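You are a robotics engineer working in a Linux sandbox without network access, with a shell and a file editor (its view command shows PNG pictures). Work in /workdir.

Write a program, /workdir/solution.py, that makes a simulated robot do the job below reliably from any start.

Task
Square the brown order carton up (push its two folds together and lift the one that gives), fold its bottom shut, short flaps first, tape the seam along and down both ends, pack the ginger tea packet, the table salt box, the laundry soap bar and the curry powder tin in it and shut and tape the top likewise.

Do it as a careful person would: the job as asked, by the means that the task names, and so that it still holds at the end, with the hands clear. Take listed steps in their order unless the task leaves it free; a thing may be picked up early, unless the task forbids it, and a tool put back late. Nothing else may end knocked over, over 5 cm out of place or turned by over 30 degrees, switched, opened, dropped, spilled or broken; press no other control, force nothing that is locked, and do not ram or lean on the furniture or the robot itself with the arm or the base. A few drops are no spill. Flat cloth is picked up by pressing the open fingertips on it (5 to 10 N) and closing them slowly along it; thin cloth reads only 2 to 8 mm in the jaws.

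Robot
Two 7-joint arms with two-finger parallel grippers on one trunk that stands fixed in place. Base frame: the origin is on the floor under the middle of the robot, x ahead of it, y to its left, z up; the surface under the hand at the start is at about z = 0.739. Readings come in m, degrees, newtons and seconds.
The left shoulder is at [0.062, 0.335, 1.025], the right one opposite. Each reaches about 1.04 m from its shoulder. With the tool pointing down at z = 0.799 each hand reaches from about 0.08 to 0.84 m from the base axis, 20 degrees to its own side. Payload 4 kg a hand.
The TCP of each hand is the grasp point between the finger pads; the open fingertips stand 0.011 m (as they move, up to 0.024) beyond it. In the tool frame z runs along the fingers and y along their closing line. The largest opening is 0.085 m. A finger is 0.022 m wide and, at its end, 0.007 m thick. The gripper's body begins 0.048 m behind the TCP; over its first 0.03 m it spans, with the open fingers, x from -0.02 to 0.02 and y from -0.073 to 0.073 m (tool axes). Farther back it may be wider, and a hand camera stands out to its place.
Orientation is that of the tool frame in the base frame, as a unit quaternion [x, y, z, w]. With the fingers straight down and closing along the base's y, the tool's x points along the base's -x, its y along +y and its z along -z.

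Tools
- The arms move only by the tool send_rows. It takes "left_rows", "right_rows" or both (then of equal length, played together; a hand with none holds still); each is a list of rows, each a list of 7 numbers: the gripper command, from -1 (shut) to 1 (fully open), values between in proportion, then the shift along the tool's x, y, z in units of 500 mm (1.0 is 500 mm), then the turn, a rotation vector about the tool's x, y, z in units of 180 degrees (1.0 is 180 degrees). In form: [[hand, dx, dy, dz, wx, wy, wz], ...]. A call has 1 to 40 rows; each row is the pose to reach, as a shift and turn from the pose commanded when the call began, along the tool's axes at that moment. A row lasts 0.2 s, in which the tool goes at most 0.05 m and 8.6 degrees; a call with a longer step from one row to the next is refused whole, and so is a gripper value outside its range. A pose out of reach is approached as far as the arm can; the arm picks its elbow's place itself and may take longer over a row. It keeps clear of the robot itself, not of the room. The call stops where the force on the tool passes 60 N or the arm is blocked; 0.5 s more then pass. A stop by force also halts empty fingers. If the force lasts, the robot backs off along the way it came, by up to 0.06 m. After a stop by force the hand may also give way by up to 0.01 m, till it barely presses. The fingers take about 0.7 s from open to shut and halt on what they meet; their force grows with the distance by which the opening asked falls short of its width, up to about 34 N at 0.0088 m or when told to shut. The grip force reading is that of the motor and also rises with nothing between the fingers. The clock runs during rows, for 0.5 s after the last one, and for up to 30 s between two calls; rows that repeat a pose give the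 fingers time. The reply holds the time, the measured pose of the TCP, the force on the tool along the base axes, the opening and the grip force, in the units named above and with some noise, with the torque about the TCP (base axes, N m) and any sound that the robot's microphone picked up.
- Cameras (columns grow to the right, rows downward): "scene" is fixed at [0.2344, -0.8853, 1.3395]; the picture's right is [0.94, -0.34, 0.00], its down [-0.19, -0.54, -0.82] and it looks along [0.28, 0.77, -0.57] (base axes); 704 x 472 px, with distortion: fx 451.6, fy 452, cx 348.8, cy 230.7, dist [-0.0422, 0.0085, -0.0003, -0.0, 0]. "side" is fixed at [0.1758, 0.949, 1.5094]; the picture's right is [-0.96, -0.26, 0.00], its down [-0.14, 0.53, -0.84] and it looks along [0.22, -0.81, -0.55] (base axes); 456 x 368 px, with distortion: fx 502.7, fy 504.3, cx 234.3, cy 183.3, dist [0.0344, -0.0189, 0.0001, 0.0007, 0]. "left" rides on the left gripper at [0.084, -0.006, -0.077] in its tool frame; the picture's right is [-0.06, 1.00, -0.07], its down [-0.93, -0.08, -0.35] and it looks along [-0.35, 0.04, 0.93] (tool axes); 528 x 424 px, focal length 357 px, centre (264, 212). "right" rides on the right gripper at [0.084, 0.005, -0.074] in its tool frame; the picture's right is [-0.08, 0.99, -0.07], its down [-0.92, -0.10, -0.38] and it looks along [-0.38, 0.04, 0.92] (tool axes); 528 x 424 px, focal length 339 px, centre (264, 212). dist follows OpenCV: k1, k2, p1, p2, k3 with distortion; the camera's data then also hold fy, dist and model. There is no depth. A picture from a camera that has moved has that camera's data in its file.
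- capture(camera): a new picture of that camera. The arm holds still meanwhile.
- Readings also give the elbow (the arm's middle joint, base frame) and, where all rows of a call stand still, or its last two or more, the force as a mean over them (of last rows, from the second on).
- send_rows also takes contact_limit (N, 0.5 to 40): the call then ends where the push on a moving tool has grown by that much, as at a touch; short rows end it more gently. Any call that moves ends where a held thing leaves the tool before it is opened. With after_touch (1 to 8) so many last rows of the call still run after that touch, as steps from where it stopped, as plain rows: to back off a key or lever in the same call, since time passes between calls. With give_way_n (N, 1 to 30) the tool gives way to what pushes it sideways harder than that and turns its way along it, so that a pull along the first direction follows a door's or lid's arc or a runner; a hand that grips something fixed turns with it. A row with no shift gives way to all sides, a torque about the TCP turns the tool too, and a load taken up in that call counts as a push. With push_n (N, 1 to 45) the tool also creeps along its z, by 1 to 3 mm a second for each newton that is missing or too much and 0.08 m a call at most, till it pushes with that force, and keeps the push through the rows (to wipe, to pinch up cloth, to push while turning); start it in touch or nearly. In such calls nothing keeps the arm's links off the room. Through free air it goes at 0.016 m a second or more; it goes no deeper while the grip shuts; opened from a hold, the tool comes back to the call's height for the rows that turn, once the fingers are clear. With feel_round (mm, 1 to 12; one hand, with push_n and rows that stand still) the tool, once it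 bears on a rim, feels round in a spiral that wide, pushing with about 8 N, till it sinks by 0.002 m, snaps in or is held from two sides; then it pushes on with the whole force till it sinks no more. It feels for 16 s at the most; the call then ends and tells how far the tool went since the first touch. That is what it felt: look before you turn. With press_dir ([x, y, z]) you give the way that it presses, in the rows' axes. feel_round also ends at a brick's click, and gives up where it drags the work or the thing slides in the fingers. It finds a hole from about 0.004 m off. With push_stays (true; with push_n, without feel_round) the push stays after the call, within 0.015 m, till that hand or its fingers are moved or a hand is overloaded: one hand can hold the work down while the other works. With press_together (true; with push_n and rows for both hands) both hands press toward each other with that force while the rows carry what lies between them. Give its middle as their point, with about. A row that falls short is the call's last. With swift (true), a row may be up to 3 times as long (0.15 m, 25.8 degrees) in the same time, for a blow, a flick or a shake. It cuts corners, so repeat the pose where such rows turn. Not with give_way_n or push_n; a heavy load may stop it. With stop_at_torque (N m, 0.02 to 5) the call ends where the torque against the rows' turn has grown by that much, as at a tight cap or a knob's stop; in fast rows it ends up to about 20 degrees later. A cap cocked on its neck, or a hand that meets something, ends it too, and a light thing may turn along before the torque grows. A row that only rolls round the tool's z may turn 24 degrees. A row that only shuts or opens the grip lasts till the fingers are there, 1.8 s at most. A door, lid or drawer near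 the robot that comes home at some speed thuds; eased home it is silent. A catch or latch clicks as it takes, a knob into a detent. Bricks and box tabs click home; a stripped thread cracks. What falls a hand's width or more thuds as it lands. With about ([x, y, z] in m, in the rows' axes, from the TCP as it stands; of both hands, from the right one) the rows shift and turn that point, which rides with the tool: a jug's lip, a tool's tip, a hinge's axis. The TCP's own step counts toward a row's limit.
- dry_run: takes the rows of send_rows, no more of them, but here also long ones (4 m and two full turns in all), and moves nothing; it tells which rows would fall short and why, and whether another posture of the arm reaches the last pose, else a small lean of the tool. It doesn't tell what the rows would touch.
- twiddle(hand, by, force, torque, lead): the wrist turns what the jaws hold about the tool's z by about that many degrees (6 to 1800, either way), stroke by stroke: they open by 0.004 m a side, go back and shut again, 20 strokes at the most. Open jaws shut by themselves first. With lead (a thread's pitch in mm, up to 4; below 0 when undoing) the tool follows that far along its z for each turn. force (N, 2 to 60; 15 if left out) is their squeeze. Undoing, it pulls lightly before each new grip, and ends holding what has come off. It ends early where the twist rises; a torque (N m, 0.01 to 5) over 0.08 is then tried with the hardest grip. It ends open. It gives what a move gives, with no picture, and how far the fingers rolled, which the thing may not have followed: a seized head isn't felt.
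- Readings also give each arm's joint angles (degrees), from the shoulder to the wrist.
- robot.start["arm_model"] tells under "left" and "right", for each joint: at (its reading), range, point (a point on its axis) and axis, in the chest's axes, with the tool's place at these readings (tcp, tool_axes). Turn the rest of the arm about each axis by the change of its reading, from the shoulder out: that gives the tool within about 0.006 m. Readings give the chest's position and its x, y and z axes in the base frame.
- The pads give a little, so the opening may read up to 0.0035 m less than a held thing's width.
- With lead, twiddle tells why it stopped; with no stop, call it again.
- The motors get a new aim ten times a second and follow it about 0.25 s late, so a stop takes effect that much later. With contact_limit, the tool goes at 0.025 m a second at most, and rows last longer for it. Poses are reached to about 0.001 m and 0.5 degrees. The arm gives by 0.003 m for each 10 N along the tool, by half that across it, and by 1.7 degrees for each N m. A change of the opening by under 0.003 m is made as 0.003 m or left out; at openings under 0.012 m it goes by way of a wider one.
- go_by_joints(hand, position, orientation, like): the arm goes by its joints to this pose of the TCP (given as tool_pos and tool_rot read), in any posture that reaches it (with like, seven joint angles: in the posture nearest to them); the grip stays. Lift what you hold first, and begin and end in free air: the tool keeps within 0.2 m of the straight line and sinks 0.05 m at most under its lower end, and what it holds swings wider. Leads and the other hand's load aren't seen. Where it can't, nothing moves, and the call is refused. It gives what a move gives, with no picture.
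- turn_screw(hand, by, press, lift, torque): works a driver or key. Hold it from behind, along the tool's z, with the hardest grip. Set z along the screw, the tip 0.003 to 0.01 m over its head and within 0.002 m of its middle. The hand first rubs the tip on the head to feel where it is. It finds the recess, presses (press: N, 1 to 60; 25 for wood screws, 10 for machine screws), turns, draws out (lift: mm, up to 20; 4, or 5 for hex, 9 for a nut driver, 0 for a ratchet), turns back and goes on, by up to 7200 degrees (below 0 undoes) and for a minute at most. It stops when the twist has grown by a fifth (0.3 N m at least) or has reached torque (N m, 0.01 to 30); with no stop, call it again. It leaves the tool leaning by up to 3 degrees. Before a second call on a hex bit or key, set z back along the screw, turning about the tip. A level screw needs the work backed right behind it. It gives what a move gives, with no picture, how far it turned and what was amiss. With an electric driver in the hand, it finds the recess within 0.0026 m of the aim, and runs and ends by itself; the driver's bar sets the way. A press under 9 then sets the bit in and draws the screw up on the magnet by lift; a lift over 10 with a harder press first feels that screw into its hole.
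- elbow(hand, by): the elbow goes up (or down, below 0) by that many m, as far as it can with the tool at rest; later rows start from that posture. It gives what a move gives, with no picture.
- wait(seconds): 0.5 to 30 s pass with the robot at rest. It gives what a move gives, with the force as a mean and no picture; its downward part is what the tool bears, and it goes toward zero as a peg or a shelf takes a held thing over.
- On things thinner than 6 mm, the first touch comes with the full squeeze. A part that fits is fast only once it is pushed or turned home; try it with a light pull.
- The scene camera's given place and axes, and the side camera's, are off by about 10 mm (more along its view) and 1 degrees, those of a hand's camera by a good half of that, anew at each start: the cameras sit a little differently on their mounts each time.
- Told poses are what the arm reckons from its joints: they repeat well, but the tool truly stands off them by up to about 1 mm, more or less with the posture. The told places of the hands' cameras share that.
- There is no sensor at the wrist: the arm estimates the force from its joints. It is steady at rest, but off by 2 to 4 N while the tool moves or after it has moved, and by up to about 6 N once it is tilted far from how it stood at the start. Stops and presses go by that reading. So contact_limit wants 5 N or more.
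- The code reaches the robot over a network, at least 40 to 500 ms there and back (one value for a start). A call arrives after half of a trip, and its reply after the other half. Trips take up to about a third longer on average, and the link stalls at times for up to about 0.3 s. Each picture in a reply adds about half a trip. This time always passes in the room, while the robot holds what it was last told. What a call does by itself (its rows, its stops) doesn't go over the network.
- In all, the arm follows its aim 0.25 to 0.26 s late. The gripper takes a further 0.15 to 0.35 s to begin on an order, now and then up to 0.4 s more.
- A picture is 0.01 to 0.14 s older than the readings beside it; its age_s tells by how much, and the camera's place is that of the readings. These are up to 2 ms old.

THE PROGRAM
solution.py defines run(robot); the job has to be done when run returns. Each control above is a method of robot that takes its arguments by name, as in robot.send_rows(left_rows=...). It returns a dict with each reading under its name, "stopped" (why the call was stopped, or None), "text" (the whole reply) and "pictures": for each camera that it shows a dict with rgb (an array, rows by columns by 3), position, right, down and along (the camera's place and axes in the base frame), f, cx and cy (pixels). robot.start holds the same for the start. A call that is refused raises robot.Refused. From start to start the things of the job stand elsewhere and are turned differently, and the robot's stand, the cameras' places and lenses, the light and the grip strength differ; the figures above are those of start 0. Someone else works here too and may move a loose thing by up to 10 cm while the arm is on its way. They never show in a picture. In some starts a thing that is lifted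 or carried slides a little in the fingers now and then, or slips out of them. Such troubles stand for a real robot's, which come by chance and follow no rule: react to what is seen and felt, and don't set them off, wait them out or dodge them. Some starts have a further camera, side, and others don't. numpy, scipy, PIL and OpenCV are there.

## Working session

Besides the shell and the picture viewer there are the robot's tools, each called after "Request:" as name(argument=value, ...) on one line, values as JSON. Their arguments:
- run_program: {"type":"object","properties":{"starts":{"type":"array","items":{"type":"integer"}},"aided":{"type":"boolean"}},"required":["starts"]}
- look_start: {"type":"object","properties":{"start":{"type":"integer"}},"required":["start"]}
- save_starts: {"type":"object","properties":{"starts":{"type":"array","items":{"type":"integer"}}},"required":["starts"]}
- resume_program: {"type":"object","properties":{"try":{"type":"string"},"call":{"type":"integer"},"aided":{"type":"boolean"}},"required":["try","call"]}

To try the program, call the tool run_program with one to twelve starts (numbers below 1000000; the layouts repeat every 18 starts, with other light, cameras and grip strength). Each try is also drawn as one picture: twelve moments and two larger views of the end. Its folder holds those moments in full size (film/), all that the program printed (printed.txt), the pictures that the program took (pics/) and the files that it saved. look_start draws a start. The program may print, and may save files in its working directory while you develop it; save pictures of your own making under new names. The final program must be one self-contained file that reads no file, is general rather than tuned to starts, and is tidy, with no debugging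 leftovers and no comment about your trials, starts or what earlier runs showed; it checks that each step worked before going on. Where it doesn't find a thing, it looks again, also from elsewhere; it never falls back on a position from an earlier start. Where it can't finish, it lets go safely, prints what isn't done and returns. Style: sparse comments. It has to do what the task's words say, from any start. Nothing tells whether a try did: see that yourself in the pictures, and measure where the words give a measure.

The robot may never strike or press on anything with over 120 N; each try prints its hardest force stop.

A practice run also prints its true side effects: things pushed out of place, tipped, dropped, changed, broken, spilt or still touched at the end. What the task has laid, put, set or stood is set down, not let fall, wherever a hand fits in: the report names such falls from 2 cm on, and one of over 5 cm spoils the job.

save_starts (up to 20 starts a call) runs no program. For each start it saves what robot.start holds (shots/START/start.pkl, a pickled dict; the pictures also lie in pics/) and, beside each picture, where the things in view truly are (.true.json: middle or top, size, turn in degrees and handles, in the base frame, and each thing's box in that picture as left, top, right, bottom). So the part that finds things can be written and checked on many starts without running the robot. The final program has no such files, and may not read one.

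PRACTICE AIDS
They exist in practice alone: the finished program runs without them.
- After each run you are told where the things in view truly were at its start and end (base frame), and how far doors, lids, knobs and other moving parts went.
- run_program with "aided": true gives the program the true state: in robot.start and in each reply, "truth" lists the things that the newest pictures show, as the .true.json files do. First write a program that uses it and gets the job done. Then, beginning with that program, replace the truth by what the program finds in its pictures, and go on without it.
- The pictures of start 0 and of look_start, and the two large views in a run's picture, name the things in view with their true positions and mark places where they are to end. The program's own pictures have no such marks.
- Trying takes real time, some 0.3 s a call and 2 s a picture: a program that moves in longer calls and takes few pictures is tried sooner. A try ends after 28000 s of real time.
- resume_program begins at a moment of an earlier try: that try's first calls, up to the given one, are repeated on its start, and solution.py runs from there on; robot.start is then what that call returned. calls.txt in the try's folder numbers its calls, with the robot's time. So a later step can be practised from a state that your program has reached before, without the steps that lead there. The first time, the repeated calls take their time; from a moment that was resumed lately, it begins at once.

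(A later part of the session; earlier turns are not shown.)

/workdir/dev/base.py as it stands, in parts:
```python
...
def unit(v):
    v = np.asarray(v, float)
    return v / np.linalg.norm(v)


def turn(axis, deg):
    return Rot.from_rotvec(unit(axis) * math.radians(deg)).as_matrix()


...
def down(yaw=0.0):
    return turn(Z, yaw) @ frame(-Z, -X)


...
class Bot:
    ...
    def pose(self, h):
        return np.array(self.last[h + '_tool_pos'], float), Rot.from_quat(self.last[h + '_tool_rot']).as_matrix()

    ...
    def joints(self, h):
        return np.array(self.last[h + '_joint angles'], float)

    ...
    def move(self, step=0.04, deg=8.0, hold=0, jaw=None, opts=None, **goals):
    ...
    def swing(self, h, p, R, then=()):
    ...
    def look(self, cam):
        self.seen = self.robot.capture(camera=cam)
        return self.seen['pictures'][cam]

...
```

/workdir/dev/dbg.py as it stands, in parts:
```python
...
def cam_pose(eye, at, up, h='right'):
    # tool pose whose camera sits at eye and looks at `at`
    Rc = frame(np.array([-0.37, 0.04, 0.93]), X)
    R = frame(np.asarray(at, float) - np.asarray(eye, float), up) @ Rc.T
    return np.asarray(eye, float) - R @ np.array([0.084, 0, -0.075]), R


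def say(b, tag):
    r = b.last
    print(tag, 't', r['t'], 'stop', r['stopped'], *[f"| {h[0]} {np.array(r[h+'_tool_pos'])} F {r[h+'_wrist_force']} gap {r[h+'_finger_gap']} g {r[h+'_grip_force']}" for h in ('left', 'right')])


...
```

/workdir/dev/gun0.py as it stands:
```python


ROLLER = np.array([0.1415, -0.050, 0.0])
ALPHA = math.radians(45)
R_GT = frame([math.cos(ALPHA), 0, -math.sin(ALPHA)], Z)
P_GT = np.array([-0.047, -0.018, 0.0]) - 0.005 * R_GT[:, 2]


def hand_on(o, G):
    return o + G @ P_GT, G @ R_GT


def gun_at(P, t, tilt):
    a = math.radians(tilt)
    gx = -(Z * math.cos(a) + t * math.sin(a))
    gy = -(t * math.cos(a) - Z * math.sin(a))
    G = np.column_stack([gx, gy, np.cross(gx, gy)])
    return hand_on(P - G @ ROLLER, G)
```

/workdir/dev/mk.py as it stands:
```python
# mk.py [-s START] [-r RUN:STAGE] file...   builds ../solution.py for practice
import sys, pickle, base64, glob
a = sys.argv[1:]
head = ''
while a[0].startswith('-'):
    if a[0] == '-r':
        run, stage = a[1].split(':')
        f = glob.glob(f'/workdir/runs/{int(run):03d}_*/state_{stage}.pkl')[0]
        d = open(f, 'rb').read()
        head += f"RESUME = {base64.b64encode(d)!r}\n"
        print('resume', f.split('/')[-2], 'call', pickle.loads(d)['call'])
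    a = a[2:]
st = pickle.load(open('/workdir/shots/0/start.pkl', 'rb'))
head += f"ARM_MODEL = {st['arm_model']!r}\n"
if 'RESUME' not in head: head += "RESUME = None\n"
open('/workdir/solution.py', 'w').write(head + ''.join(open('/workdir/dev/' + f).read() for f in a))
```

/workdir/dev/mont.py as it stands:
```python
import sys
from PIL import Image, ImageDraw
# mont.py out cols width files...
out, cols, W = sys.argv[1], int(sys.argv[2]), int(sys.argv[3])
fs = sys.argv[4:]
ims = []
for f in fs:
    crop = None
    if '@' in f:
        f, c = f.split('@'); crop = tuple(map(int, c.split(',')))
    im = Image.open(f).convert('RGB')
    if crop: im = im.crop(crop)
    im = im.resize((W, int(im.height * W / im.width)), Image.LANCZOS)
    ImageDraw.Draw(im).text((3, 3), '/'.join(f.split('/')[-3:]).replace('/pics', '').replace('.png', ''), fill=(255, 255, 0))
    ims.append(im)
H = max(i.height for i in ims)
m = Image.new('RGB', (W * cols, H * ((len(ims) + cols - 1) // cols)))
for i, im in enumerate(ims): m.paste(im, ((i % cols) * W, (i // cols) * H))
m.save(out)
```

Request:
resume_program(try="009_start17", call=12, aided=true)

```text
start 17: the program ran to its end; ended at 60 s after 24 calls; force stops 0; side effects: order tape gun is still touched; order curry is still touched; picture: runs/010_start17/film.png
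truly, at the start (base frame, m): brown order carton middle [0.515, 0.007, 0.746], turned -71.0 degrees; ginger tea packet middle [0.343, 0.229, 0.762], turned 49.0 degrees; brown order carton inside top [0.473, -0.008, 0.822], turned -71.0 degrees; table salt box middle [0.285, 0.405, 0.764], turned -116.0 degrees; laundry soap bar middle [0.591, 0.37, 0.761], turned 117.0 degrees; curry powder tin middle [0.476, 0.312, 0.765], turned -131.0 degrees; brown order carton back bottom flap middle [0.48, -0.164, 0.755], turned to 0.0 degrees (shut 90.0, open 0.0); brown order carton front bottom flap middle [0.431, -0.023, 0.746], turned to 0.0 degrees (shut 90.0, open 0.0); brown order carton left bottom flap middle [0.425, 0.007, 0.752], turned to 0.0 degrees (shut 90.0, open 0.0); brown order carton back wall middle [0.564, -0.135, 0.755], turned to 178.0 degrees (shut 90.0, open 0.0); brown order carton right bottom flap middle [0.494, -0.191, 0.748], turned to -0.0 degrees (shut 90.0, open 0.0); brown order carton left wall middle [0.505, 0.035, 0.752], turned to 2.0 degrees (shut 90.0, open 0.0); brown order carton right wall middle [0.574, -0.164, 0.748], turned to 2.0 degrees (shut 90.0, open 0.0); brown order carton back top flap middle [0.648, -0.106, 0.755], turned to 0.0 degrees (shut 90.0, open 0.0); brown order carton left top flap middle [0.585, 0.063, 0.752], turned to 0.0 degrees (shut 90.0, open 0.0); brown order carton front top flap middle [0.599, 0.036, 0.746], turned to 0.0 degrees (shut 90.0, open 0.0)
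truly, at the end (base frame, m): brown order carton middle [0.515, 0.007, 0.746], turned -71.0 degrees; ginger tea packet middle [0.343, 0.229, 0.762], turned 49.0 degrees; brown order carton inside top [0.473, -0.008, 0.822], turned -71.0 degrees; table salt box middle [0.285, 0.405, 0.764], turned -116.0 degrees; laundry soap bar middle [0.591, 0.37, 0.761], turned 117.0 degrees; curry powder tin middle [0.472, 0.297, 0.765], turned -127.0 degrees; red tape gun middle [0.634, -0.079, 0.903], turned -160.0 degrees; brown order carton left top flap middle [0.585, 0.063, 0.752], turned to 0.0 degrees (shut 90.0, open 0.0); brown order carton left wall middle [0.505, 0.035, 0.752], turned to 2.0 degrees (shut 90.0, open 0.0); brown order carton front top flap middle [0.599, 0.036, 0.746], turned to 0.0 degrees (shut 90.0, open 0.0); brown order carton left bottom flap middle [0.425, 0.007, 0.752], turned to 0.0 degrees (shut 90.0, open 0.0); brown order carton front bottom flap middle [0.431, -0.022, 0.746], turned to 0.0 degrees (shut 90.0, open 0.0); brown order carton back top flap middle [0.648, -0.106, 0.755], turned to 0.4 degrees (shut 90.0, open 0.0); brown order carton right top flap middle [0.654, -0.136, 0.748], turned to -0.0 degrees (shut 90.0, open 0.0); brown order carton back wall middle [0.564, -0.135, 0.755], turned to 178.0 degrees (shut 90.0, open 0.0); brown order carton right wall middle [0.574, -0.164, 0.748], turned to 2.0 degrees (shut 90.0, open 0.0)
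truly, parts that move: brown order carton back bottom flap turns from 90 (shut) to 0 (open) degrees: 0 at the start, 0 to 0 on the way, 0 at the end; brown order carton front bottom flap turns from 90 (shut) to 0 (open) degrees: 0 at the start, 0 to 0 on the way, 0 at the end; brown order carton left bottom flap turns from 90 (shut) to 0 (open) degrees: 0 at the start, 0 to 0 on the way, 0 at the end; brown order carton back wall turns from 90 (shut) to 0 (open) degrees: 178 at the start, 178 to 178 on the way, 178 at the end; brown order carton right bottom flap turns from 90 (shut) to 0 (open) degrees: -0 at the start, -0 to -0 on the way, -0 at the end; brown order carton left wall turns from 90 (shut) to 0 (open) degrees: 2 at the start, 2 to 2 on the way, 2 at the end; brown order carton right wall turns from 90 (shut) to 0 (open) degrees: 2 at the start, 2 to 2 on the way, 2 at the end; brown order carton back top flap turns from 90 (shut) to 0 (open) degrees: 0 at the start, 0 to 0.5 on the way, 0.4 at the end
479 0.0855 0.8315] F [1.0, 0.0, -0.2] gap 0.0852 g 0.0 | r [ 0.6206 -0.0881  0.9915] F [-2.8, -0.9, -5.9] gap 0.022 g 40.3
press -0.0002748243297430071 t 30.4 stop None | l [0.5475 0.0855 0.8317] F [0.6, 0.8, -0.3] gap 0.0852 g 0.1 | r [ 0.6206 -0.0875  0.9633] F [-4.5, -0.9, 11.0] gap 0.022 g 40.9
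pull t 32.9 stop None | l [0.5475 0.0855 0.8318] F [0.7, 0.8, -0.3] gap 0.0852 g 0.0 | r [ 0.5559 -0.109   0.9632] F [-3.1, 0.3, 12.3] gap 0.022 g 40.7
up t 34.3 stop None | l [0.5478 0.0855 0.8317] F [0.6, 0.8, -0.3] gap 0.0852 g 0.0 | r [ 0.5444 -0.1138  0.9811] F [-2.2, -0.9, -5.6] gap 0.022 g 40.7
tilt 40 t 39.1 stop None | l [0.5477 0.0853 0.8317] F [1.9, 0.8, -0.5] gap 0.0852 g 0.0 | r [ 0.5287 -0.1195  0.9643] F [-5.8, -0.3, -7.4] gap 0.022 g 40.9
press 0.004723042860004805 t 43.0 stop None | l [0.5475 0.0853 0.8317] F [1.8, 0.8, -0.4] gap 0.0852 g 0.2 | r [ 0.528  -0.1192  0.9338] F [-5.3, -1.7, 5.3] gap 0.022 g 40.9
pull t 45.6 stop None | l [0.5476 0.0854 0.8317] F [1.8, 0.8, -0.4] gap 0.0852 g 0.0 | r [ 0.4627 -0.1422  0.9333] F [-3.3, -1.2, 4.1] gap 0.022 g 40.6
up t 47.1 stop None | l [0.5477 0.0854 0.8317] F [1.7, 0.8, -0.4] gap 0.0852 g 0.0 | r [ 0.4522 -0.1453  0.9554] F [-4.6, 0.7, -3.5] gap 0.022 g 40.9
tilt -20 t 50.5 stop None | l [0.5478 0.0854 0.8317] F [1.6, 0.2, -1.0] gap 0.0852 g 0.1 | r [ 0.6662 -0.072   0.9633] F [-2.8, -0.2, -4.0] gap 0.022 g 40.9
press 0.02609027044633428 t 52.4 stop None | l [0.5477 0.0852 0.8317] F [1.1, 0.4, -0.3] gap 0.0852 g 0.0 | r [ 0.6675 -0.0714  0.961 ] F [-2.6, 0.9, -5.5] gap 0.022 g 40.5
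pull t 53.3 stop None | l [0.5477 0.0854 0.8317] F [1.1, 0.3, -0.3] gap 0.0852 g 0.1 | r [ 0.6659 -0.0726  0.9605] F [-4.4, 1.4, -2.9] gap 0.022 g 40.9
up t 54.8 stop None | l [0.5477 0.0853 0.8317] F [1.2, 0.4, -0.2] gap 0.0852 g 0.1 | r [ 0.6359 -0.082   0.9566] F [-1.2, -0.1, -5.4] gap 0.022 g 40.5
tilt -38 t 55.9 stop None | l [0.5477 0.0853 0.8317] F [1.2, 0.3, -0.2] gap 0.0852 g 0.1 | r [ 0.6362 -0.0818  0.9562] F [-3.1, 0.2, -5.5] gap 0.022 g 40.9
press 0.059675101417937866 t 57.6 stop None | l [0.5477 0.0853 0.8317] F [1.2, 0.3, -0.3] gap 0.0852 g 0.1 | r [ 0.6362 -0.0818  0.9562] F [-3.1, 0.2, -5.5] gap 0.022 g 41.2
pull t 58.5 stop None | l [0.5477 0.0853 0.8317] F [1.3, 0.4, -0.2] gap 0.0852 g 0.1 | r [ 0.6362 -0.0818  0.9563] F [-3.1, 0.1, -5.5] gap 0.022 g 40.8
up t 59.4 stop None | l [0.5477 0.0853 0.8317] F [1.2, 0.3, -0.3] gap 0.0852 g 0.1 | r [ 0.6362 -0.0818  0.9563] F [-3.1, 0.1, -5.6] gap 0.022 g 41.0
```

```bash
cd /workdir; R=$(ls -d runs/* | tail -1); sed 's/| l [^|]*//' $R/printed.txt | cut -c1-150 | head -30; python3 dev/mont.py v/a.png 4 480 $(ls $R/pics/*.png | grep -v 000_ | tail -4)
```

```text
tilt 10 t 26.4 stop None | r [ 0.6206 -0.0881  0.9915] F [-2.8, -0.9, -5.9] gap 0.022 g 40.3
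press -0.0002748243297430071 t 30.4 stop None | r [ 0.6206 -0.0875  0.9633] F [-4.5, -0.9, 11.0] gap 0.022 g 40.9
pull t 32.9 stop None | r [ 0.5559 -0.109   0.9632] F [-3.1, 0.3, 12.3] gap 0.022 g 40.7
up t 34.3 stop None | r [ 0.5444 -0.1138  0.9811] F [-2.2, -0.9, -5.6] gap 0.022 g 40.7
tilt 40 t 39.1 stop None | r [ 0.5287 -0.1195  0.9643] F [-5.8, -0.3, -7.4] gap 0.022 g 40.9
press 0.004723042860004805 t 43.0 stop None | r [ 0.528  -0.1192  0.9338] F [-5.3, -1.7, 5.3] gap 0.022 g 40.9
pull t 45.6 stop None | r [ 0.4627 -0.1422  0.9333] F [-3.3, -1.2, 4.1] gap 0.022 g 40.6
up t 47.1 stop None | r [ 0.4522 -0.1453  0.9554] F [-4.6, 0.7, -3.5] gap 0.022 g 40.9
tilt -20 t 50.5 stop None | r [ 0.6662 -0.072   0.9633] F [-2.8, -0.2, -4.0] gap 0.022 g 40.9
press 0.02609027044633428 t 52.4 stop None | r [ 0.6675 -0.0714  0.961 ] F [-2.6, 0.9, -5.5] gap 0.022 g 40.5
pull t 53.3 stop None | r [ 0.6659 -0.0726  0.9605] F [-4.4, 1.4, -2.9] gap 0.022 g 40.9
up t 54.8 stop None | r [ 0.6359 -0.082   0.9566] F [-1.2, -0.1, -5.4] gap 0.022 g 40.5
tilt -38 t 55.9 stop None | r [ 0.6362 -0.0818  0.9562] F [-3.1, 0.2, -5.5] gap 0.022 g 40.9
press 0.059675101417937866 t 57.6 stop None | r [ 0.6362 -0.0818  0.9562] F [-3.1, 0.2, -5.5] gap 0.022 g 41.2
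pull t 58.5 stop None | r [ 0.6362 -0.0818  0.9563] F [-3.1, 0.1, -5.5] gap 0.022 g 40.8
up t 59.4 stop None | r [ 0.6362 -0.0818  0.9563] F [-3.1, 0.1, -5.6] gap 0.022 g 41.0
```

View /workdir/v/a.png

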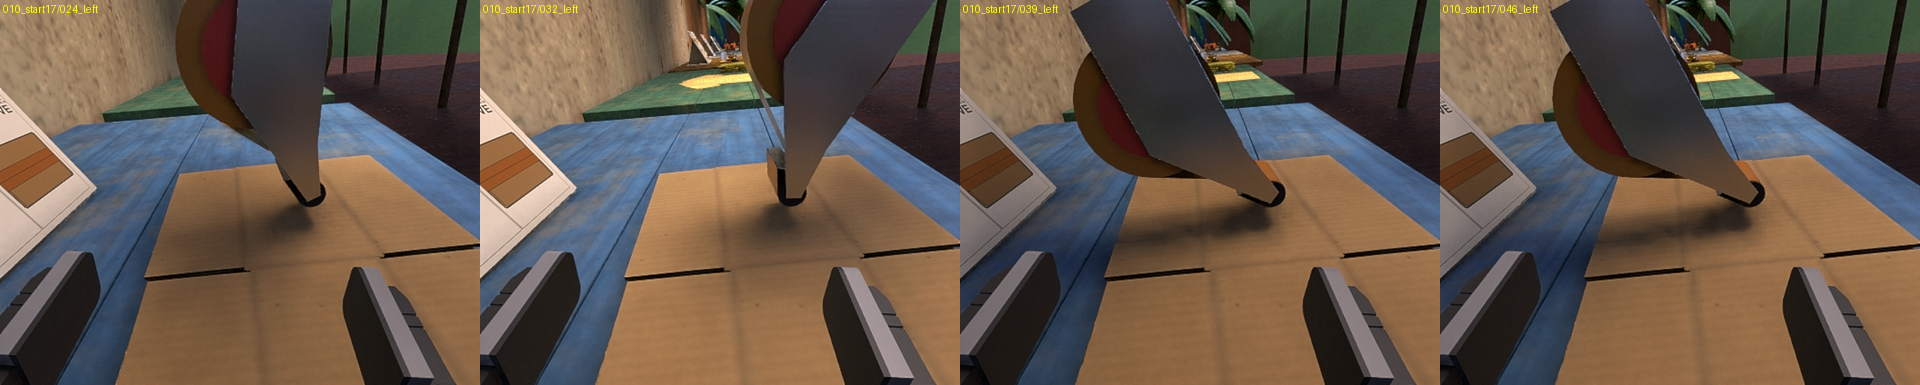

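```bash
cd /workdir/dev && cat > e6.py <<'EOF'


def run(robot):
    b = Bot(robot)
    b.jaw['right'] = 0
    u = -turn(Z, -71) @ X
    v = np.cross(u, Z)
    t = -v
    P0 = np.array([0.505, 0.035, 0.755]) + v * 0.03
    p, R = b.pose('left')
    b.move(left=(p + Z * 0.12, R))
    b.move(left=b.swing('left', *cam_pose(P0 + u * 0.2 + Z * 0.22 + v * 0.0, P0 + Z * 0.0 - v * 0.02, Z)))
    for tilt, dz in [(40, 0.006), (0, 0.006), (-30, 0.006)]:
        b.move(right=gun_at(P0 + Z * 0.04, t, tilt), hold=1)
        say(b, f'tilt {tilt}')
        b.move(right=gun_at(P0 - Z * 0.01, t, tilt), opts=dict(contact_limit=6))
        h = b.pose('right')[0][2] - gun_at(P0, t, tilt)[0][2] - dz
        b.move(right=gun_at(P0 + Z * h, t, tilt), hold=4)
        say(b, f'press {h}')
        b.move(right=gun_at(P0 + Z * h + t * 0.06, t, tilt), step=0.008)
        say(b, f'pull')
        b.look('left')
        b.move(right=gun_at(P0 + Z * 0.03 + t * 0.07, t, tilt), step=0.008)
        say(b, f'up')
        b.look('left')
EOF
python3 mk.py base.py kin.py dbg.py gun0.py e6.py
```

```text
(no output)
```

Request:
resume_program(try="009_start17", call=12, aided=true)

```text
start 17: the program ran to its end; ended at 70 s after 24 calls; force stops 0; side effects: order tape gun is still touched; picture: runs/011_start17/film.png
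truly, at the start (base frame, m): brown order carton middle [0.515, 0.007, 0.746], turned -71.0 degrees; ginger tea packet middle [0.343, 0.229, 0.762], turned 49.0 degrees; brown order carton inside top [0.473, -0.008, 0.822], turned -71.0 degrees; table salt box middle [0.285, 0.405, 0.764], turned -116.0 degrees; laundry soap bar middle [0.591, 0.37, 0.761], turned 117.0 degrees; curry powder tin middle [0.476, 0.312, 0.765], turned -131.0 degrees; brown order carton back bottom flap middle [0.48, -0.164, 0.755], turned to 0.0 degrees (shut 90.0, open 0.0); brown order carton front bottom flap middle [0.431, -0.023, 0.746], turned to 0.0 degrees (shut 90.0, open 0.0); brown order carton left bottom flap middle [0.425, 0.007, 0.752], turned to 0.0 degrees (shut 90.0, open 0.0); brown order carton back wall middle [0.564, -0.135, 0.755], turned to 178.0 degrees (shut 90.0, open 0.0); brown order carton right bottom flap middle [0.494, -0.191, 0.748], turned to -0.0 degrees (shut 90.0, open 0.0); brown order carton left wall middle [0.505, 0.035, 0.752], turned to 2.0 degrees (shut 90.0, open 0.0); brown order carton right wall middle [0.574, -0.164, 0.748], turned to 2.0 degrees (shut 90.0, open 0.0); brown order carton back top flap middle [0.648, -0.106, 0.755], turned to 0.0 degrees (shut 90.0, open 0.0); brown order carton left top flap middle [0.585, 0.063, 0.752], turned to 0.0 degrees (shut 90.0, open 0.0); brown order carton front top flap middle [0.599, 0.036, 0.746], turned to 0.0 degrees (shut 90.0, open 0.0)
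truly, at the end (base frame, m): brown order carton middle [0.515, 0.007, 0.746], turned -71.0 degrees; ginger tea packet middle [0.343, 0.229, 0.762], turned 49.0 degrees; brown order carton inside top [0.473, -0.008, 0.822], turned -71.0 degrees; table salt box middle [0.285, 0.405, 0.764], turned -116.0 degrees; laundry soap bar middle [0.591, 0.37, 0.761], turned 117.0 degrees; curry powder tin middle [0.472, 0.297, 0.765], turned -127.0 degrees; red tape gun middle [0.592, 0.064, 0.885], turned -160.0 degrees; brown order carton left top flap middle [0.585, 0.063, 0.752], turned to 0.0 degrees (shut 90.0, open 0.0); brown order carton front top flap middle [0.599, 0.036, 0.746], turned to 0.0 degrees (shut 90.0, open 0.0); brown order carton left wall middle [0.505, 0.035, 0.752], turned to 2.0 degrees (shut 90.0, open 0.0); brown order carton left bottom flap middle [0.425, 0.007, 0.752], turned to 0.0 degrees (shut 90.0, open 0.0); brown order carton back top flap middle [0.648, -0.106, 0.755], turned to 0.0 degrees (shut 90.0, open 0.0); brown order carton front bottom flap middle [0.431, -0.023, 0.746], turned to 0.0 degrees (shut 90.0, open 0.0); brown order carton back wall middle [0.564, -0.135, 0.755], turned to 178.0 degrees (shut 90.0, open 0.0); brown order carton right top flap middle [0.654, -0.136, 0.748], turned to -0.0 degrees (shut 90.0, open 0.0); carton leaflet middle [0.862, 0.078, 0.877], turned -76.0 degrees
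truly, parts that move: brown order carton back bottom flap turns from 90 (shut) to 0 (open) degrees: 0 at the start, 0 to 0 on the way, 0 at the end; brown order carton front bottom flap turns from 90 (shut) to 0 (open) degrees: 0 at the start, 0 to 0 on the way, 0 at the end; brown order carton left bottom flap turns from 90 (shut) to 0 (open) degrees: 0 at the start, 0 to 0 on the way, 0 at the end; brown order carton back wall turns from 90 (shut) to 0 (open) degrees: 178 at the start, 178 to 178 on the way, 178 at the end; brown order carton right bottom flap turns from 90 (shut) to 0 (open) degrees: -0 at the start, -0 to -0 on the way, -0 at the end; brown order carton left wall turns from 90 (shut) to 0 (open) degrees: 2 at the start, 2 to 2 on the way, 2 at the end; brown order carton right wall turns from 90 (shut) to 0 (open) degrees: 2 at the start, 2 to 2 on the way, 2 at the end; brown order carton back top flap turns from 90 (shut) to 0 (open) degrees: 0 at the start, 0 to 0 on the way, 0 at the end
tilt 40 t 43.9 stop None | l [0.4779 0.2044 0.8665] F [1.0, 0.9, -0.4] gap 0.0852 g 0.1 | r [0.4413 0.0092 0.9628] F [-3.7, -0.6, -3.4] gap 0.022 g 40.7
press 0.004823042860004794 t 47.9 stop None | l [0.4777 0.2043 0.8666] F [1.5, 0.9, -0.7] gap 0.0852 g 0.0 | r [0.4408 0.0095 0.9319] F [-5.2, 1.8, 6.6] gap 0.022 g 40.7
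pull t 50.2 stop None | l [0.4778 0.2044 0.8665] F [1.4, 0.9, -0.7] gap 0.0852 g 0.0 | r [ 0.3861 -0.0102  0.9314] F [-2.3, 0.0, 4.1] gap 0.022 g 41.1
up t 52.0 stop None | l [0.4779 0.2044 0.8665] F [1.4, 0.9, -0.7] gap 0.0852 g 0.2 | r [ 0.3748 -0.0133  0.9529] F [-2.9, 0.8, -6.3] gap 0.022 g 40.9
tilt 0 t 54.9 stop None | l [0.4779 0.2046 0.8665] F [2.7, 0.6, -0.1] gap 0.0852 g 0.0 | r [0.5658 0.0512 0.9848] F [-3.6, 1.1, -5.7] gap 0.022 g 41.0
press 0.005164466094067404 t 58.9 stop None | l [0.4778 0.2043 0.8665] F [2.9, 0.7, -0.1] gap 0.0852 g 0.0 | r [0.5655 0.0516 0.9582] F [-3.9, -0.6, 4.7] gap 0.022 g 40.9
pull t 61.2 stop None | l [0.4778 0.2043 0.8665] F [2.8, 0.5, -0.1] gap 0.0852 g 0.1 | r [0.5095 0.0328 0.9585] F [-2.4, -0.8, 4.3] gap 0.022 g 41.2
up t 62.9 stop None | l [0.4779 0.2044 0.8665] F [2.7, 0.6, -0.1] gap 0.0852 g 0.1 | r [0.4991 0.0283 0.9771] F [-3.6, -1.0, -3.0] gap 0.022 g 40.4
tilt -30 t 65.4 stop None | l [0.4779 0.2043 0.8664] F [3.1, 1.7, -1.3] gap 0.0852 g 0.0 | r [0.6063 0.0654 0.9546] F [-2.7, -1.0, -4.2] gap 0.022 g 40.9
press 0.04189234920815433 t 67.6 stop None | l [0.4779 0.2044 0.8665] F [3.2, 1.7, -1.2] gap 0.0852 g 0.2 | r [0.6063 0.066  0.9521] F [-2.9, 0.1, -4.4] gap 0.022 g 40.7
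pull t 68.6 stop None | l [0.4779 0.2044 0.8665] F [3.2, 1.6, -1.4] gap 0.0852 g 0.1 | r [0.6043 0.0649 0.9518] F [-2.8, -0.8, -5.9] gap 0.022 g 40.7
up t 69.9 stop None | l [0.4779 0.2043 0.8665] F [3.3, 1.6, -1.4] gap 0.0852 g 0.1 | r [0.5963 0.0619 0.9388] F [-3.3, 0.5, -4.7] gap 0.022 g 40.5
```

```bash
cd /workdir; R=$(ls -d runs/* | tail -1); sed 's/| l [^|]*//' $R/printed.txt | cut -c1-150 | head -30; python3 dev/mont.py v/a.png 3 528 $(ls $R/pics/*.png | grep -v 000_ | tail -6)
```

```text
tilt 40 t 43.9 stop None | r [0.4413 0.0092 0.9628] F [-3.7, -0.6, -3.4] gap 0.022 g 40.7
press 0.004823042860004794 t 47.9 stop None | r [0.4408 0.0095 0.9319] F [-5.2, 1.8, 6.6] gap 0.022 g 40.7
pull t 50.2 stop None | r [ 0.3861 -0.0102  0.9314] F [-2.3, 0.0, 4.1] gap 0.022 g 41.1
up t 52.0 stop None | r [ 0.3748 -0.0133  0.9529] F [-2.9, 0.8, -6.3] gap 0.022 g 40.9
tilt 0 t 54.9 stop None | r [0.5658 0.0512 0.9848] F [-3.6, 1.1, -5.7] gap 0.022 g 41.0
press 0.005164466094067404 t 58.9 stop None | r [0.5655 0.0516 0.9582] F [-3.9, -0.6, 4.7] gap 0.022 g 40.9
pull t 61.2 stop None | r [0.5095 0.0328 0.9585] F [-2.4, -0.8, 4.3] gap 0.022 g 41.2
up t 62.9 stop None | r [0.4991 0.0283 0.9771] F [-3.6, -1.0, -3.0] gap 0.022 g 40.4
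tilt -30 t 65.4 stop None | r [0.6063 0.0654 0.9546] F [-2.7, -1.0, -4.2] gap 0.022 g 40.9
press 0.04189234920815433 t 67.6 stop None | r [0.6063 0.066  0.9521] F [-2.9, 0.1, -4.4] gap 0.022 g 40.7
pull t 68.6 stop None | r [0.6043 0.0649 0.9518] F [-2.8, -0.8, -5.9] gap 0.022 g 40.7
up t 69.9 stop None | r [0.5963 0.0619 0.9388] F [-3.3, 0.5, -4.7] gap 0.022 g 40.5
```

View /workdir/v/a.png

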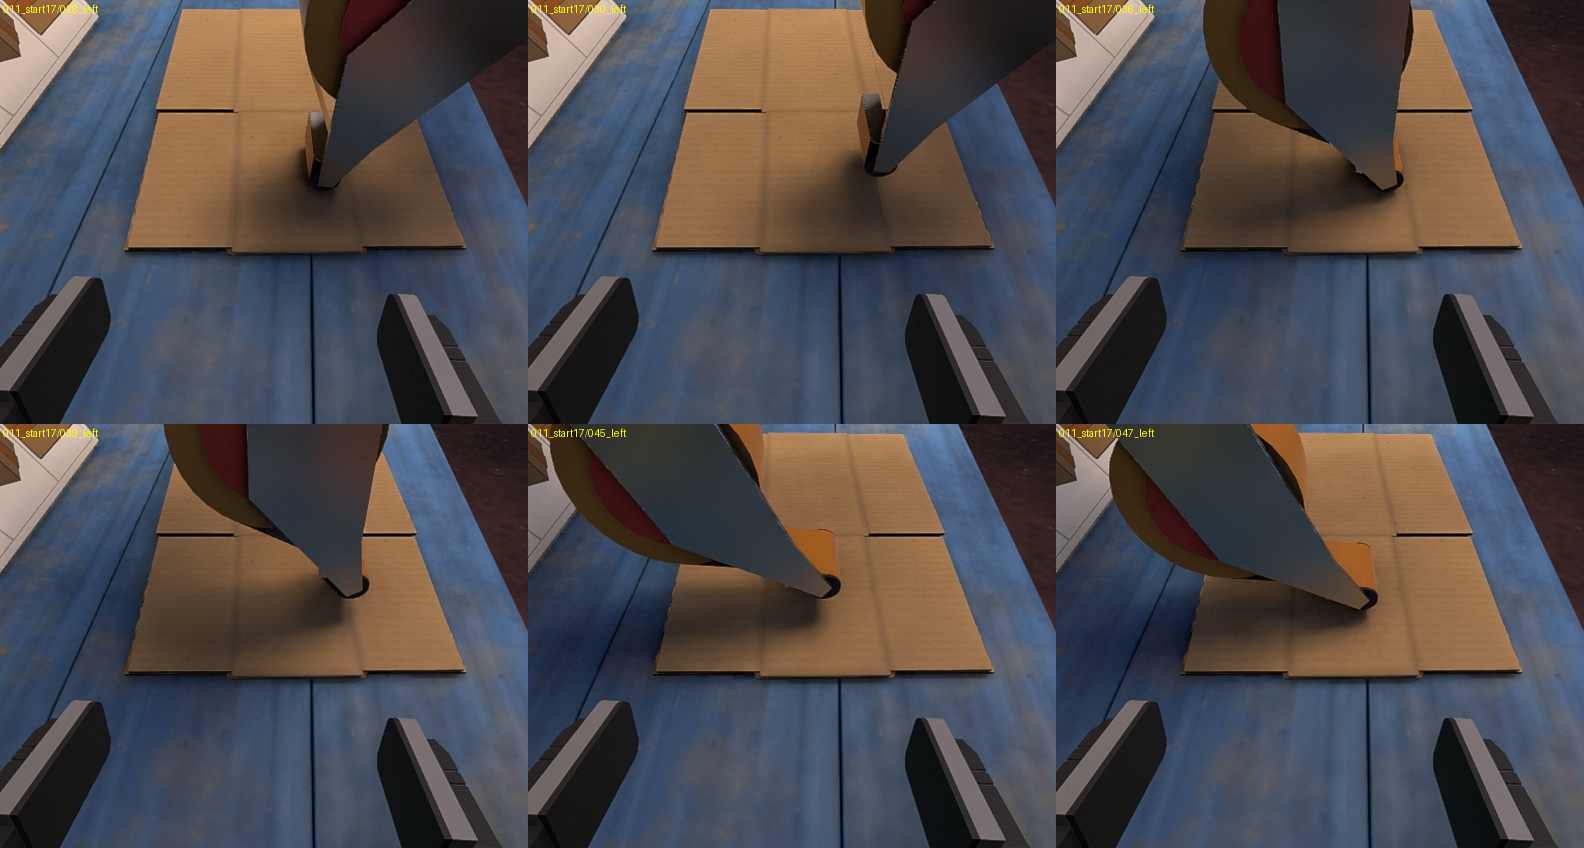

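```bash
cd /workdir/dev && cat > e6.py <<'EOF'


def run(robot):
    b = Bot(robot)
    b.jaw['right'] = 0
    u = -turn(Z, -71) @ X
    v = np.cross(u, Z)
    t = u
    P0 = np.array([0.564, -0.135, 0.757]) + v * 0.11 - u * 0.05
    p, R = b.pose('left')
    b.move(left=(p + Z * 0.12, R))
    b.move(left=b.swing('left', np.array([0.35, 0.4, 1.0]), down(180)))
    b.move(right=gun_at(P0 + Z * 0.08 - v * 0.1, -v, 10))
    b.move(right=gun_at(P0 + Z * 0.08 - v * 0.1, unit(u - v), 10))
    for tilt, dz in [(-39, 0.006), (-20, 0.006), (40, 0.015), (65, 0.004)]:
        b.move(right=gun_at(P0 + Z * 0.04, t, tilt), hold=1)
        say(b, f'tilt {tilt}'); print(b.joints('right'))
        b.move(right=gun_at(P0 - Z * 0.01, t, tilt), opts=dict(contact_limit=6))
        h = b.pose('right')[0][2] - gun_at(P0, t, tilt)[0][2] - dz
        b.move(right=gun_at(P0 + Z * h, t, tilt), hold=8)
        say(b, f'press {h}')
        b.move(right=gun_at(P0 + Z * h - t * 0.03, t, tilt), step=0.008)
        say(b, f'push')
        b.move(right=gun_at(P0 + Z * h + t * 0.08, t, tilt), step=0.008)
        say(b, f'pull')
        b.move(right=gun_at(P0 + Z * 0.04 + t * 0.11, t, tilt), step=0.008)
        say(b, f'up')
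        b.look('scene')
EOF
python3 mk.py base.py kin.py dbg.py gun0.py e6.py
```

```text
(no output)
```

Request:
resume_program(try="009_start17", call=12, aided=true)

```text
start 17: the program ran to its end; ended at 96 s after 32 calls; force stops 0; side effects: order tape gun is still touched; picture: runs/012_start17/film.png
truly, at the start (base frame, m): brown order carton middle [0.515, 0.007, 0.746], turned -71.0 degrees; ginger tea packet middle [0.343, 0.229, 0.762], turned 49.0 degrees; brown order carton inside top [0.473, -0.008, 0.822], turned -71.0 degrees; table salt box middle [0.285, 0.405, 0.764], turned -116.0 degrees; laundry soap bar middle [0.591, 0.37, 0.761], turned 117.0 degrees; curry powder tin middle [0.476, 0.312, 0.765], turned -131.0 degrees; brown order carton back bottom flap middle [0.48, -0.164, 0.755], turned to 0.0 degrees (shut 90.0, open 0.0); brown order carton front bottom flap middle [0.431, -0.023, 0.746], turned to 0.0 degrees (shut 90.0, open 0.0); brown order carton left bottom flap middle [0.425, 0.007, 0.752], turned to 0.0 degrees (shut 90.0, open 0.0); brown order carton back wall middle [0.564, -0.135, 0.755], turned to 178.0 degrees (shut 90.0, open 0.0); brown order carton right bottom flap middle [0.494, -0.191, 0.748], turned to -0.0 degrees (shut 90.0, open 0.0); brown order carton left wall middle [0.505, 0.035, 0.752], turned to 2.0 degrees (shut 90.0, open 0.0); brown order carton right wall middle [0.574, -0.164, 0.748], turned to 2.0 degrees (shut 90.0, open 0.0); brown order carton back top flap middle [0.648, -0.106, 0.755], turned to 0.0 degrees (shut 90.0, open 0.0); brown order carton left top flap middle [0.585, 0.063, 0.752], turned to 0.0 degrees (shut 90.0, open 0.0); brown order carton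 front top flap middle [0.599, 0.036, 0.746], turned to 0.0 degrees (shut 90.0, open 0.0)
truly, at the end (base frame, m): brown order carton middle [0.515, 0.007, 0.746], turned -71.0 degrees; ginger tea packet middle [0.343, 0.229, 0.762], turned 49.0 degrees; brown order carton inside top [0.473, -0.008, 0.822], turned -71.0 degrees; table salt box middle [0.285, 0.405, 0.764], turned -116.0 degrees; laundry soap bar middle [0.591, 0.37, 0.761], turned 117.0 degrees; curry powder tin middle [0.472, 0.297, 0.765], turned -127.0 degrees; red tape gun middle [0.613, 0.058, 0.902], turned -72.0 degrees; brown order carton left top flap middle [0.585, 0.063, 0.752], turned to 0.0 degrees (shut 90.0, open 0.0); brown order carton front top flap middle [0.599, 0.036, 0.746], turned to 0.0 degrees (shut 90.0, open 0.0); brown order carton left wall middle [0.505, 0.035, 0.752], turned to 2.0 degrees (shut 90.0, open 0.0); brown order carton left bottom flap middle [0.425, 0.007, 0.752], turned to 0.0 degrees (shut 90.0, open 0.0); brown order carton front bottom flap middle [0.431, -0.023, 0.746], turned to -0.0 degrees (shut 90.0, open 0.0); brown order carton back top flap middle [0.648, -0.106, 0.755], turned to 0.5 degrees (shut 90.0, open 0.0); carton leaflet middle [0.862, 0.078, 0.877], turned -76.0 degrees; brown order carton back wall middle [0.564, -0.135, 0.755], turned to 178.0 degrees (shut 90.0, open 0.0); brown order carton right top flap middle [0.654, -0.136, 0.748], turned to -0.1 degrees (shut 90.0, open 0.0)
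truly, parts that move: brown order carton back bottom flap turns from 90 (shut) to 0 (open) degrees: 0 at the start, 0 to 0 on the way, 0 at the end; brown order carton front bottom flap turns from 90 (shut) to 0 (open) degrees: 0 at the start, 0 to 0 on the way, -0 at the end; brown order carton left bottom flap turns from 90 (shut) to 0 (open) degrees: 0 at the start, 0 to 0 on the way, 0 at the end; brown order carton back wall turns from 90 (shut) to 0 (open) degrees: 178 at the start, 178 to 178 on the way, 178 at the end; brown order carton right bottom flap turns from 90 (shut) to 0 (open) degrees: -0 at the start, -0 to -0 on the way, 0 at the end; brown order carton left wall turns from 90 (shut) to 0 (open) degrees: 2 at the start, 2 to 2 on the way, 2 at the end; brown order carton right wall turns from 90 (shut) to 0 (open) degrees: 2 at the start, 2 to 2 on the way, 2 at the end; brown order carton back top flap turns from 90 (shut) to 0 (open) degrees: 0 at the start, 0 to 0.5 on the way, 0.5 at the end
] F [-5.4, 1.8, -3.7] gap 0.022 g 41.2
tilt -20 t 55.2 stop None | l [0.3499 0.3994 0.9989] F [0.6, -0.6, 0.2] gap 0.0852 g 0.1 | r [ 0.7114 -0.2368  0.9668] F [-3.8, 0.6, -3.0] gap 0.022 g 40.7
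[ 25.6  41.2  51.1  98.1  86.8 -60.3  79.9]
press 0.0005902704463343119 t 60.2 stop None | l [0.3497 0.3995 0.999 ] F [0.7, -0.4, 0.0] gap 0.0852 g 0.1 | r [ 0.7126 -0.2389  0.9326] F [-3.8, -1.2, 5.5] gap 0.022 g 40.7
push t 61.7 stop None | l [0.3498 0.3995 0.999 ] F [0.6, -0.5, 0.0] gap 0.0852 g 0.1 | r [ 0.7218 -0.2661  0.9315] F [-3.4, 1.0, 1.4] gap 0.022 g 40.7
pull t 65.1 stop None | l [0.3497 0.3994 0.999 ] F [0.5, -0.3, 0.0] gap 0.0852 g 0.1 | r [ 0.687  -0.1635  0.9345] F [-2.2, -0.9, 7.1] gap 0.022 g 40.8
up t 67.2 stop None | l [0.3499 0.3994 0.9989] F [0.6, -0.4, 0.1] gap 0.0852 g 0.0 | r [ 0.676  -0.1332  0.9649] F [-2.7, -1.8, -5.4] gap 0.022 g 40.5
tilt 40 t 70.0 stop None | l [0.3498 0.3996 0.9989] F [0.8, 0.4, -0.2] gap 0.0852 g 0.0 | r [ 0.6482 -0.0528  0.9621] F [-2.3, -0.8, -4.7] gap 0.022 g 40.5
[ 87.3  66.4  83.6 100.1 121.5 -22.9  39.7]
press -0.007076957139995219 t 74.8 stop None | l [0.3496 0.3995 0.999 ] F [0.9, 0.4, 0.1] gap 0.0852 g 0.1 | r [ 0.6501 -0.0542  0.9274] F [0.3, 0.2, 9.5] gap 0.022 g 41.0
push t 76.2 stop None | l [0.3496 0.3995 0.999 ] F [0.7, 0.4, -0.1] gap 0.0852 g 0.0 | r [ 0.6595 -0.0828  0.927 ] F [-1.6, 0.5, 9.8] gap 0.022 g 40.9
pull t 79.8 stop None | l [0.3496 0.3995 0.999 ] F [0.8, 0.4, 0.0] gap 0.0852 g 0.0 | r [0.6241 0.0205 0.9284] F [-0.7, -1.3, 9.2] gap 0.0224 g 41.0
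up t 81.9 stop None | l [0.3499 0.3995 0.9989] F [0.7, 0.4, 0.0] gap 0.0852 g 0.0 | r [0.6127 0.0504 0.9661] F [0.2, -2.1, -5.3] gap 0.022 g 41.1
tilt 65 t 83.8 stop None | l [0.3499 0.3994 0.9989] F [0.7, 0.4, 0.0] gap 0.0852 g 0.1 | r [0.6283 0.0041 0.9075] F [-0.1, -2.1, -3.5] gap 0.022 g 41.2
[ 93.7  95.1  95.1  88.2 135.9 -36.6  17.2]
press 0.0008404272830547822 t 88.8 stop None | l [0.3497 0.3995 0.999 ] F [0.7, 0.3, 0.1] gap 0.0852 g 0.0 | r [0.6283 0.0045 0.872 ] F [-1.1, -0.1, 3.8] gap 0.022 g 40.7
push t 90.3 stop None | l [0.3497 0.3995 0.999 ] F [0.8, 0.3, 0.0] gap 0.0852 g 0.2 | r [ 0.6379 -0.0244  0.8712] F [-0.2, 0.4, 5.1] gap 0.022 g 40.7
pull t 93.8 stop None | l [0.3497 0.3995 0.999 ] F [0.9, 0.4, -0.1] gap 0.0852 g 0.1 | r [0.6031 0.0785 0.874 ] F [-0.7, -1.7, 4.3] gap 0.022 g 40.9
up t 95.9 stop None | l [0.3499 0.3995 0.9989] F [0.8, 0.4, -0.1] gap 0.0852 g 0.1 | r [0.5938 0.1075 0.9097] F [-0.1, -0.3, -5.8] gap 0.022 g 40.6
```

```bash
cd /workdir; R=$(ls -d runs/* | tail -1); sed 's/| l [^|]*//' $R/printed.txt | cut -c1-150 | head -30; python3 dev/mont.py v/a.png 4 450 $(for f in $(ls $R/pics/*.png | grep -v 000_ | tail -4); do echo $f@230,0,530,280; done)
```

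```text
tilt -39 t 41.5 stop None | r [ 0.7293 -0.2853  0.9252] F [-5.4, 0.6, -6.4] gap 0.022 g 40.6
[  6.7  52.5  42.7  88.5  82.3 -79.   75.5]
press 9.86128823659057e-05 t 46.3 stop None | r [ 0.7283 -0.2854  0.8894] F [-5.5, -0.8, 1.9] gap 0.022 g 40.9
push t 47.8 stop None | r [ 0.7377 -0.3128  0.8881] F [-5.4, -0.1, 1.5] gap 0.022 g 41.2
pull t 51.3 stop None | r [ 0.7024 -0.2118  0.8899] F [-3.2, -1.1, 5.6] gap 0.022 g 40.8
up t 53.3 stop None | r [ 0.6915 -0.1808  0.9255] F [-5.4, 1.8, -3.7] gap 0.022 g 41.2
tilt -20 t 55.2 stop None | r [ 0.7114 -0.2368  0.9668] F [-3.8, 0.6, -3.0] gap 0.022 g 40.7
[ 25.6  41.2  51.1  98.1  86.8 -60.3  79.9]
press 0.0005902704463343119 t 60.2 stop None | r [ 0.7126 -0.2389  0.9326] F [-3.8, -1.2, 5.5] gap 0.022 g 40.7
push t 61.7 stop None | r [ 0.7218 -0.2661  0.9315] F [-3.4, 1.0, 1.4] gap 0.022 g 40.7
pull t 65.1 stop None | r [ 0.687  -0.1635  0.9345] F [-2.2, -0.9, 7.1] gap 0.022 g 40.8
up t 67.2 stop None | r [ 0.676  -0.1332  0.9649] F [-2.7, -1.8, -5.4] gap 0.022 g 40.5
tilt 40 t 70.0 stop None | r [ 0.6482 -0.0528  0.9621] F [-2.3, -0.8, -4.7] gap 0.022 g 40.5
[ 87.3  66.4  83.6 100.1 121.5 -22.9  39.7]
press -0.007076957139995219 t 74.8 stop None | r [ 0.6501 -0.0542  0.9274] F [0.3, 0.2, 9.5] gap 0.022 g 41.0
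push t 76.2 stop None | r [ 0.6595 -0.0828  0.927 ] F [-1.6, 0.5, 9.8] gap 0.022 g 40.9
pull t 79.8 stop None | r [0.6241 0.0205 0.9284] F [-0.7, -1.3, 9.2] gap 0.0224 g 41.0
up t 81.9 stop None | r [0.6127 0.0504 0.9661] F [0.2, -2.1, -5.3] gap 0.022 g 41.1
tilt 65 t 83.8 stop None | r [0.6283 0.0041 0.9075] F [-0.1, -2.1, -3.5] gap 0.022 g 41.2
[ 93.7  95.1  95.1  88.2 135.9 -36.6  17.2]
press 0.0008404272830547822 t 88.8 stop None | r [0.6283 0.0045 0.872 ] F [-1.1, -0.1, 3.8] gap 0.022 g 40.7
push t 90.3 stop None | r [ 0.6379 -0.0244  0.8712] F [-0.2, 0.4, 5.1] gap 0.022 g 40.7
pull t 93.8 stop None | r [0.6031 0.0785 0.874 ] F [-0.7, -1.7, 4.3] gap 0.022 g 40.9
up t 95.9 stop None | r [0.5938 0.1075 0.9097] F [-0.1, -0.3, -5.8] gap 0.022 g 40.6
```

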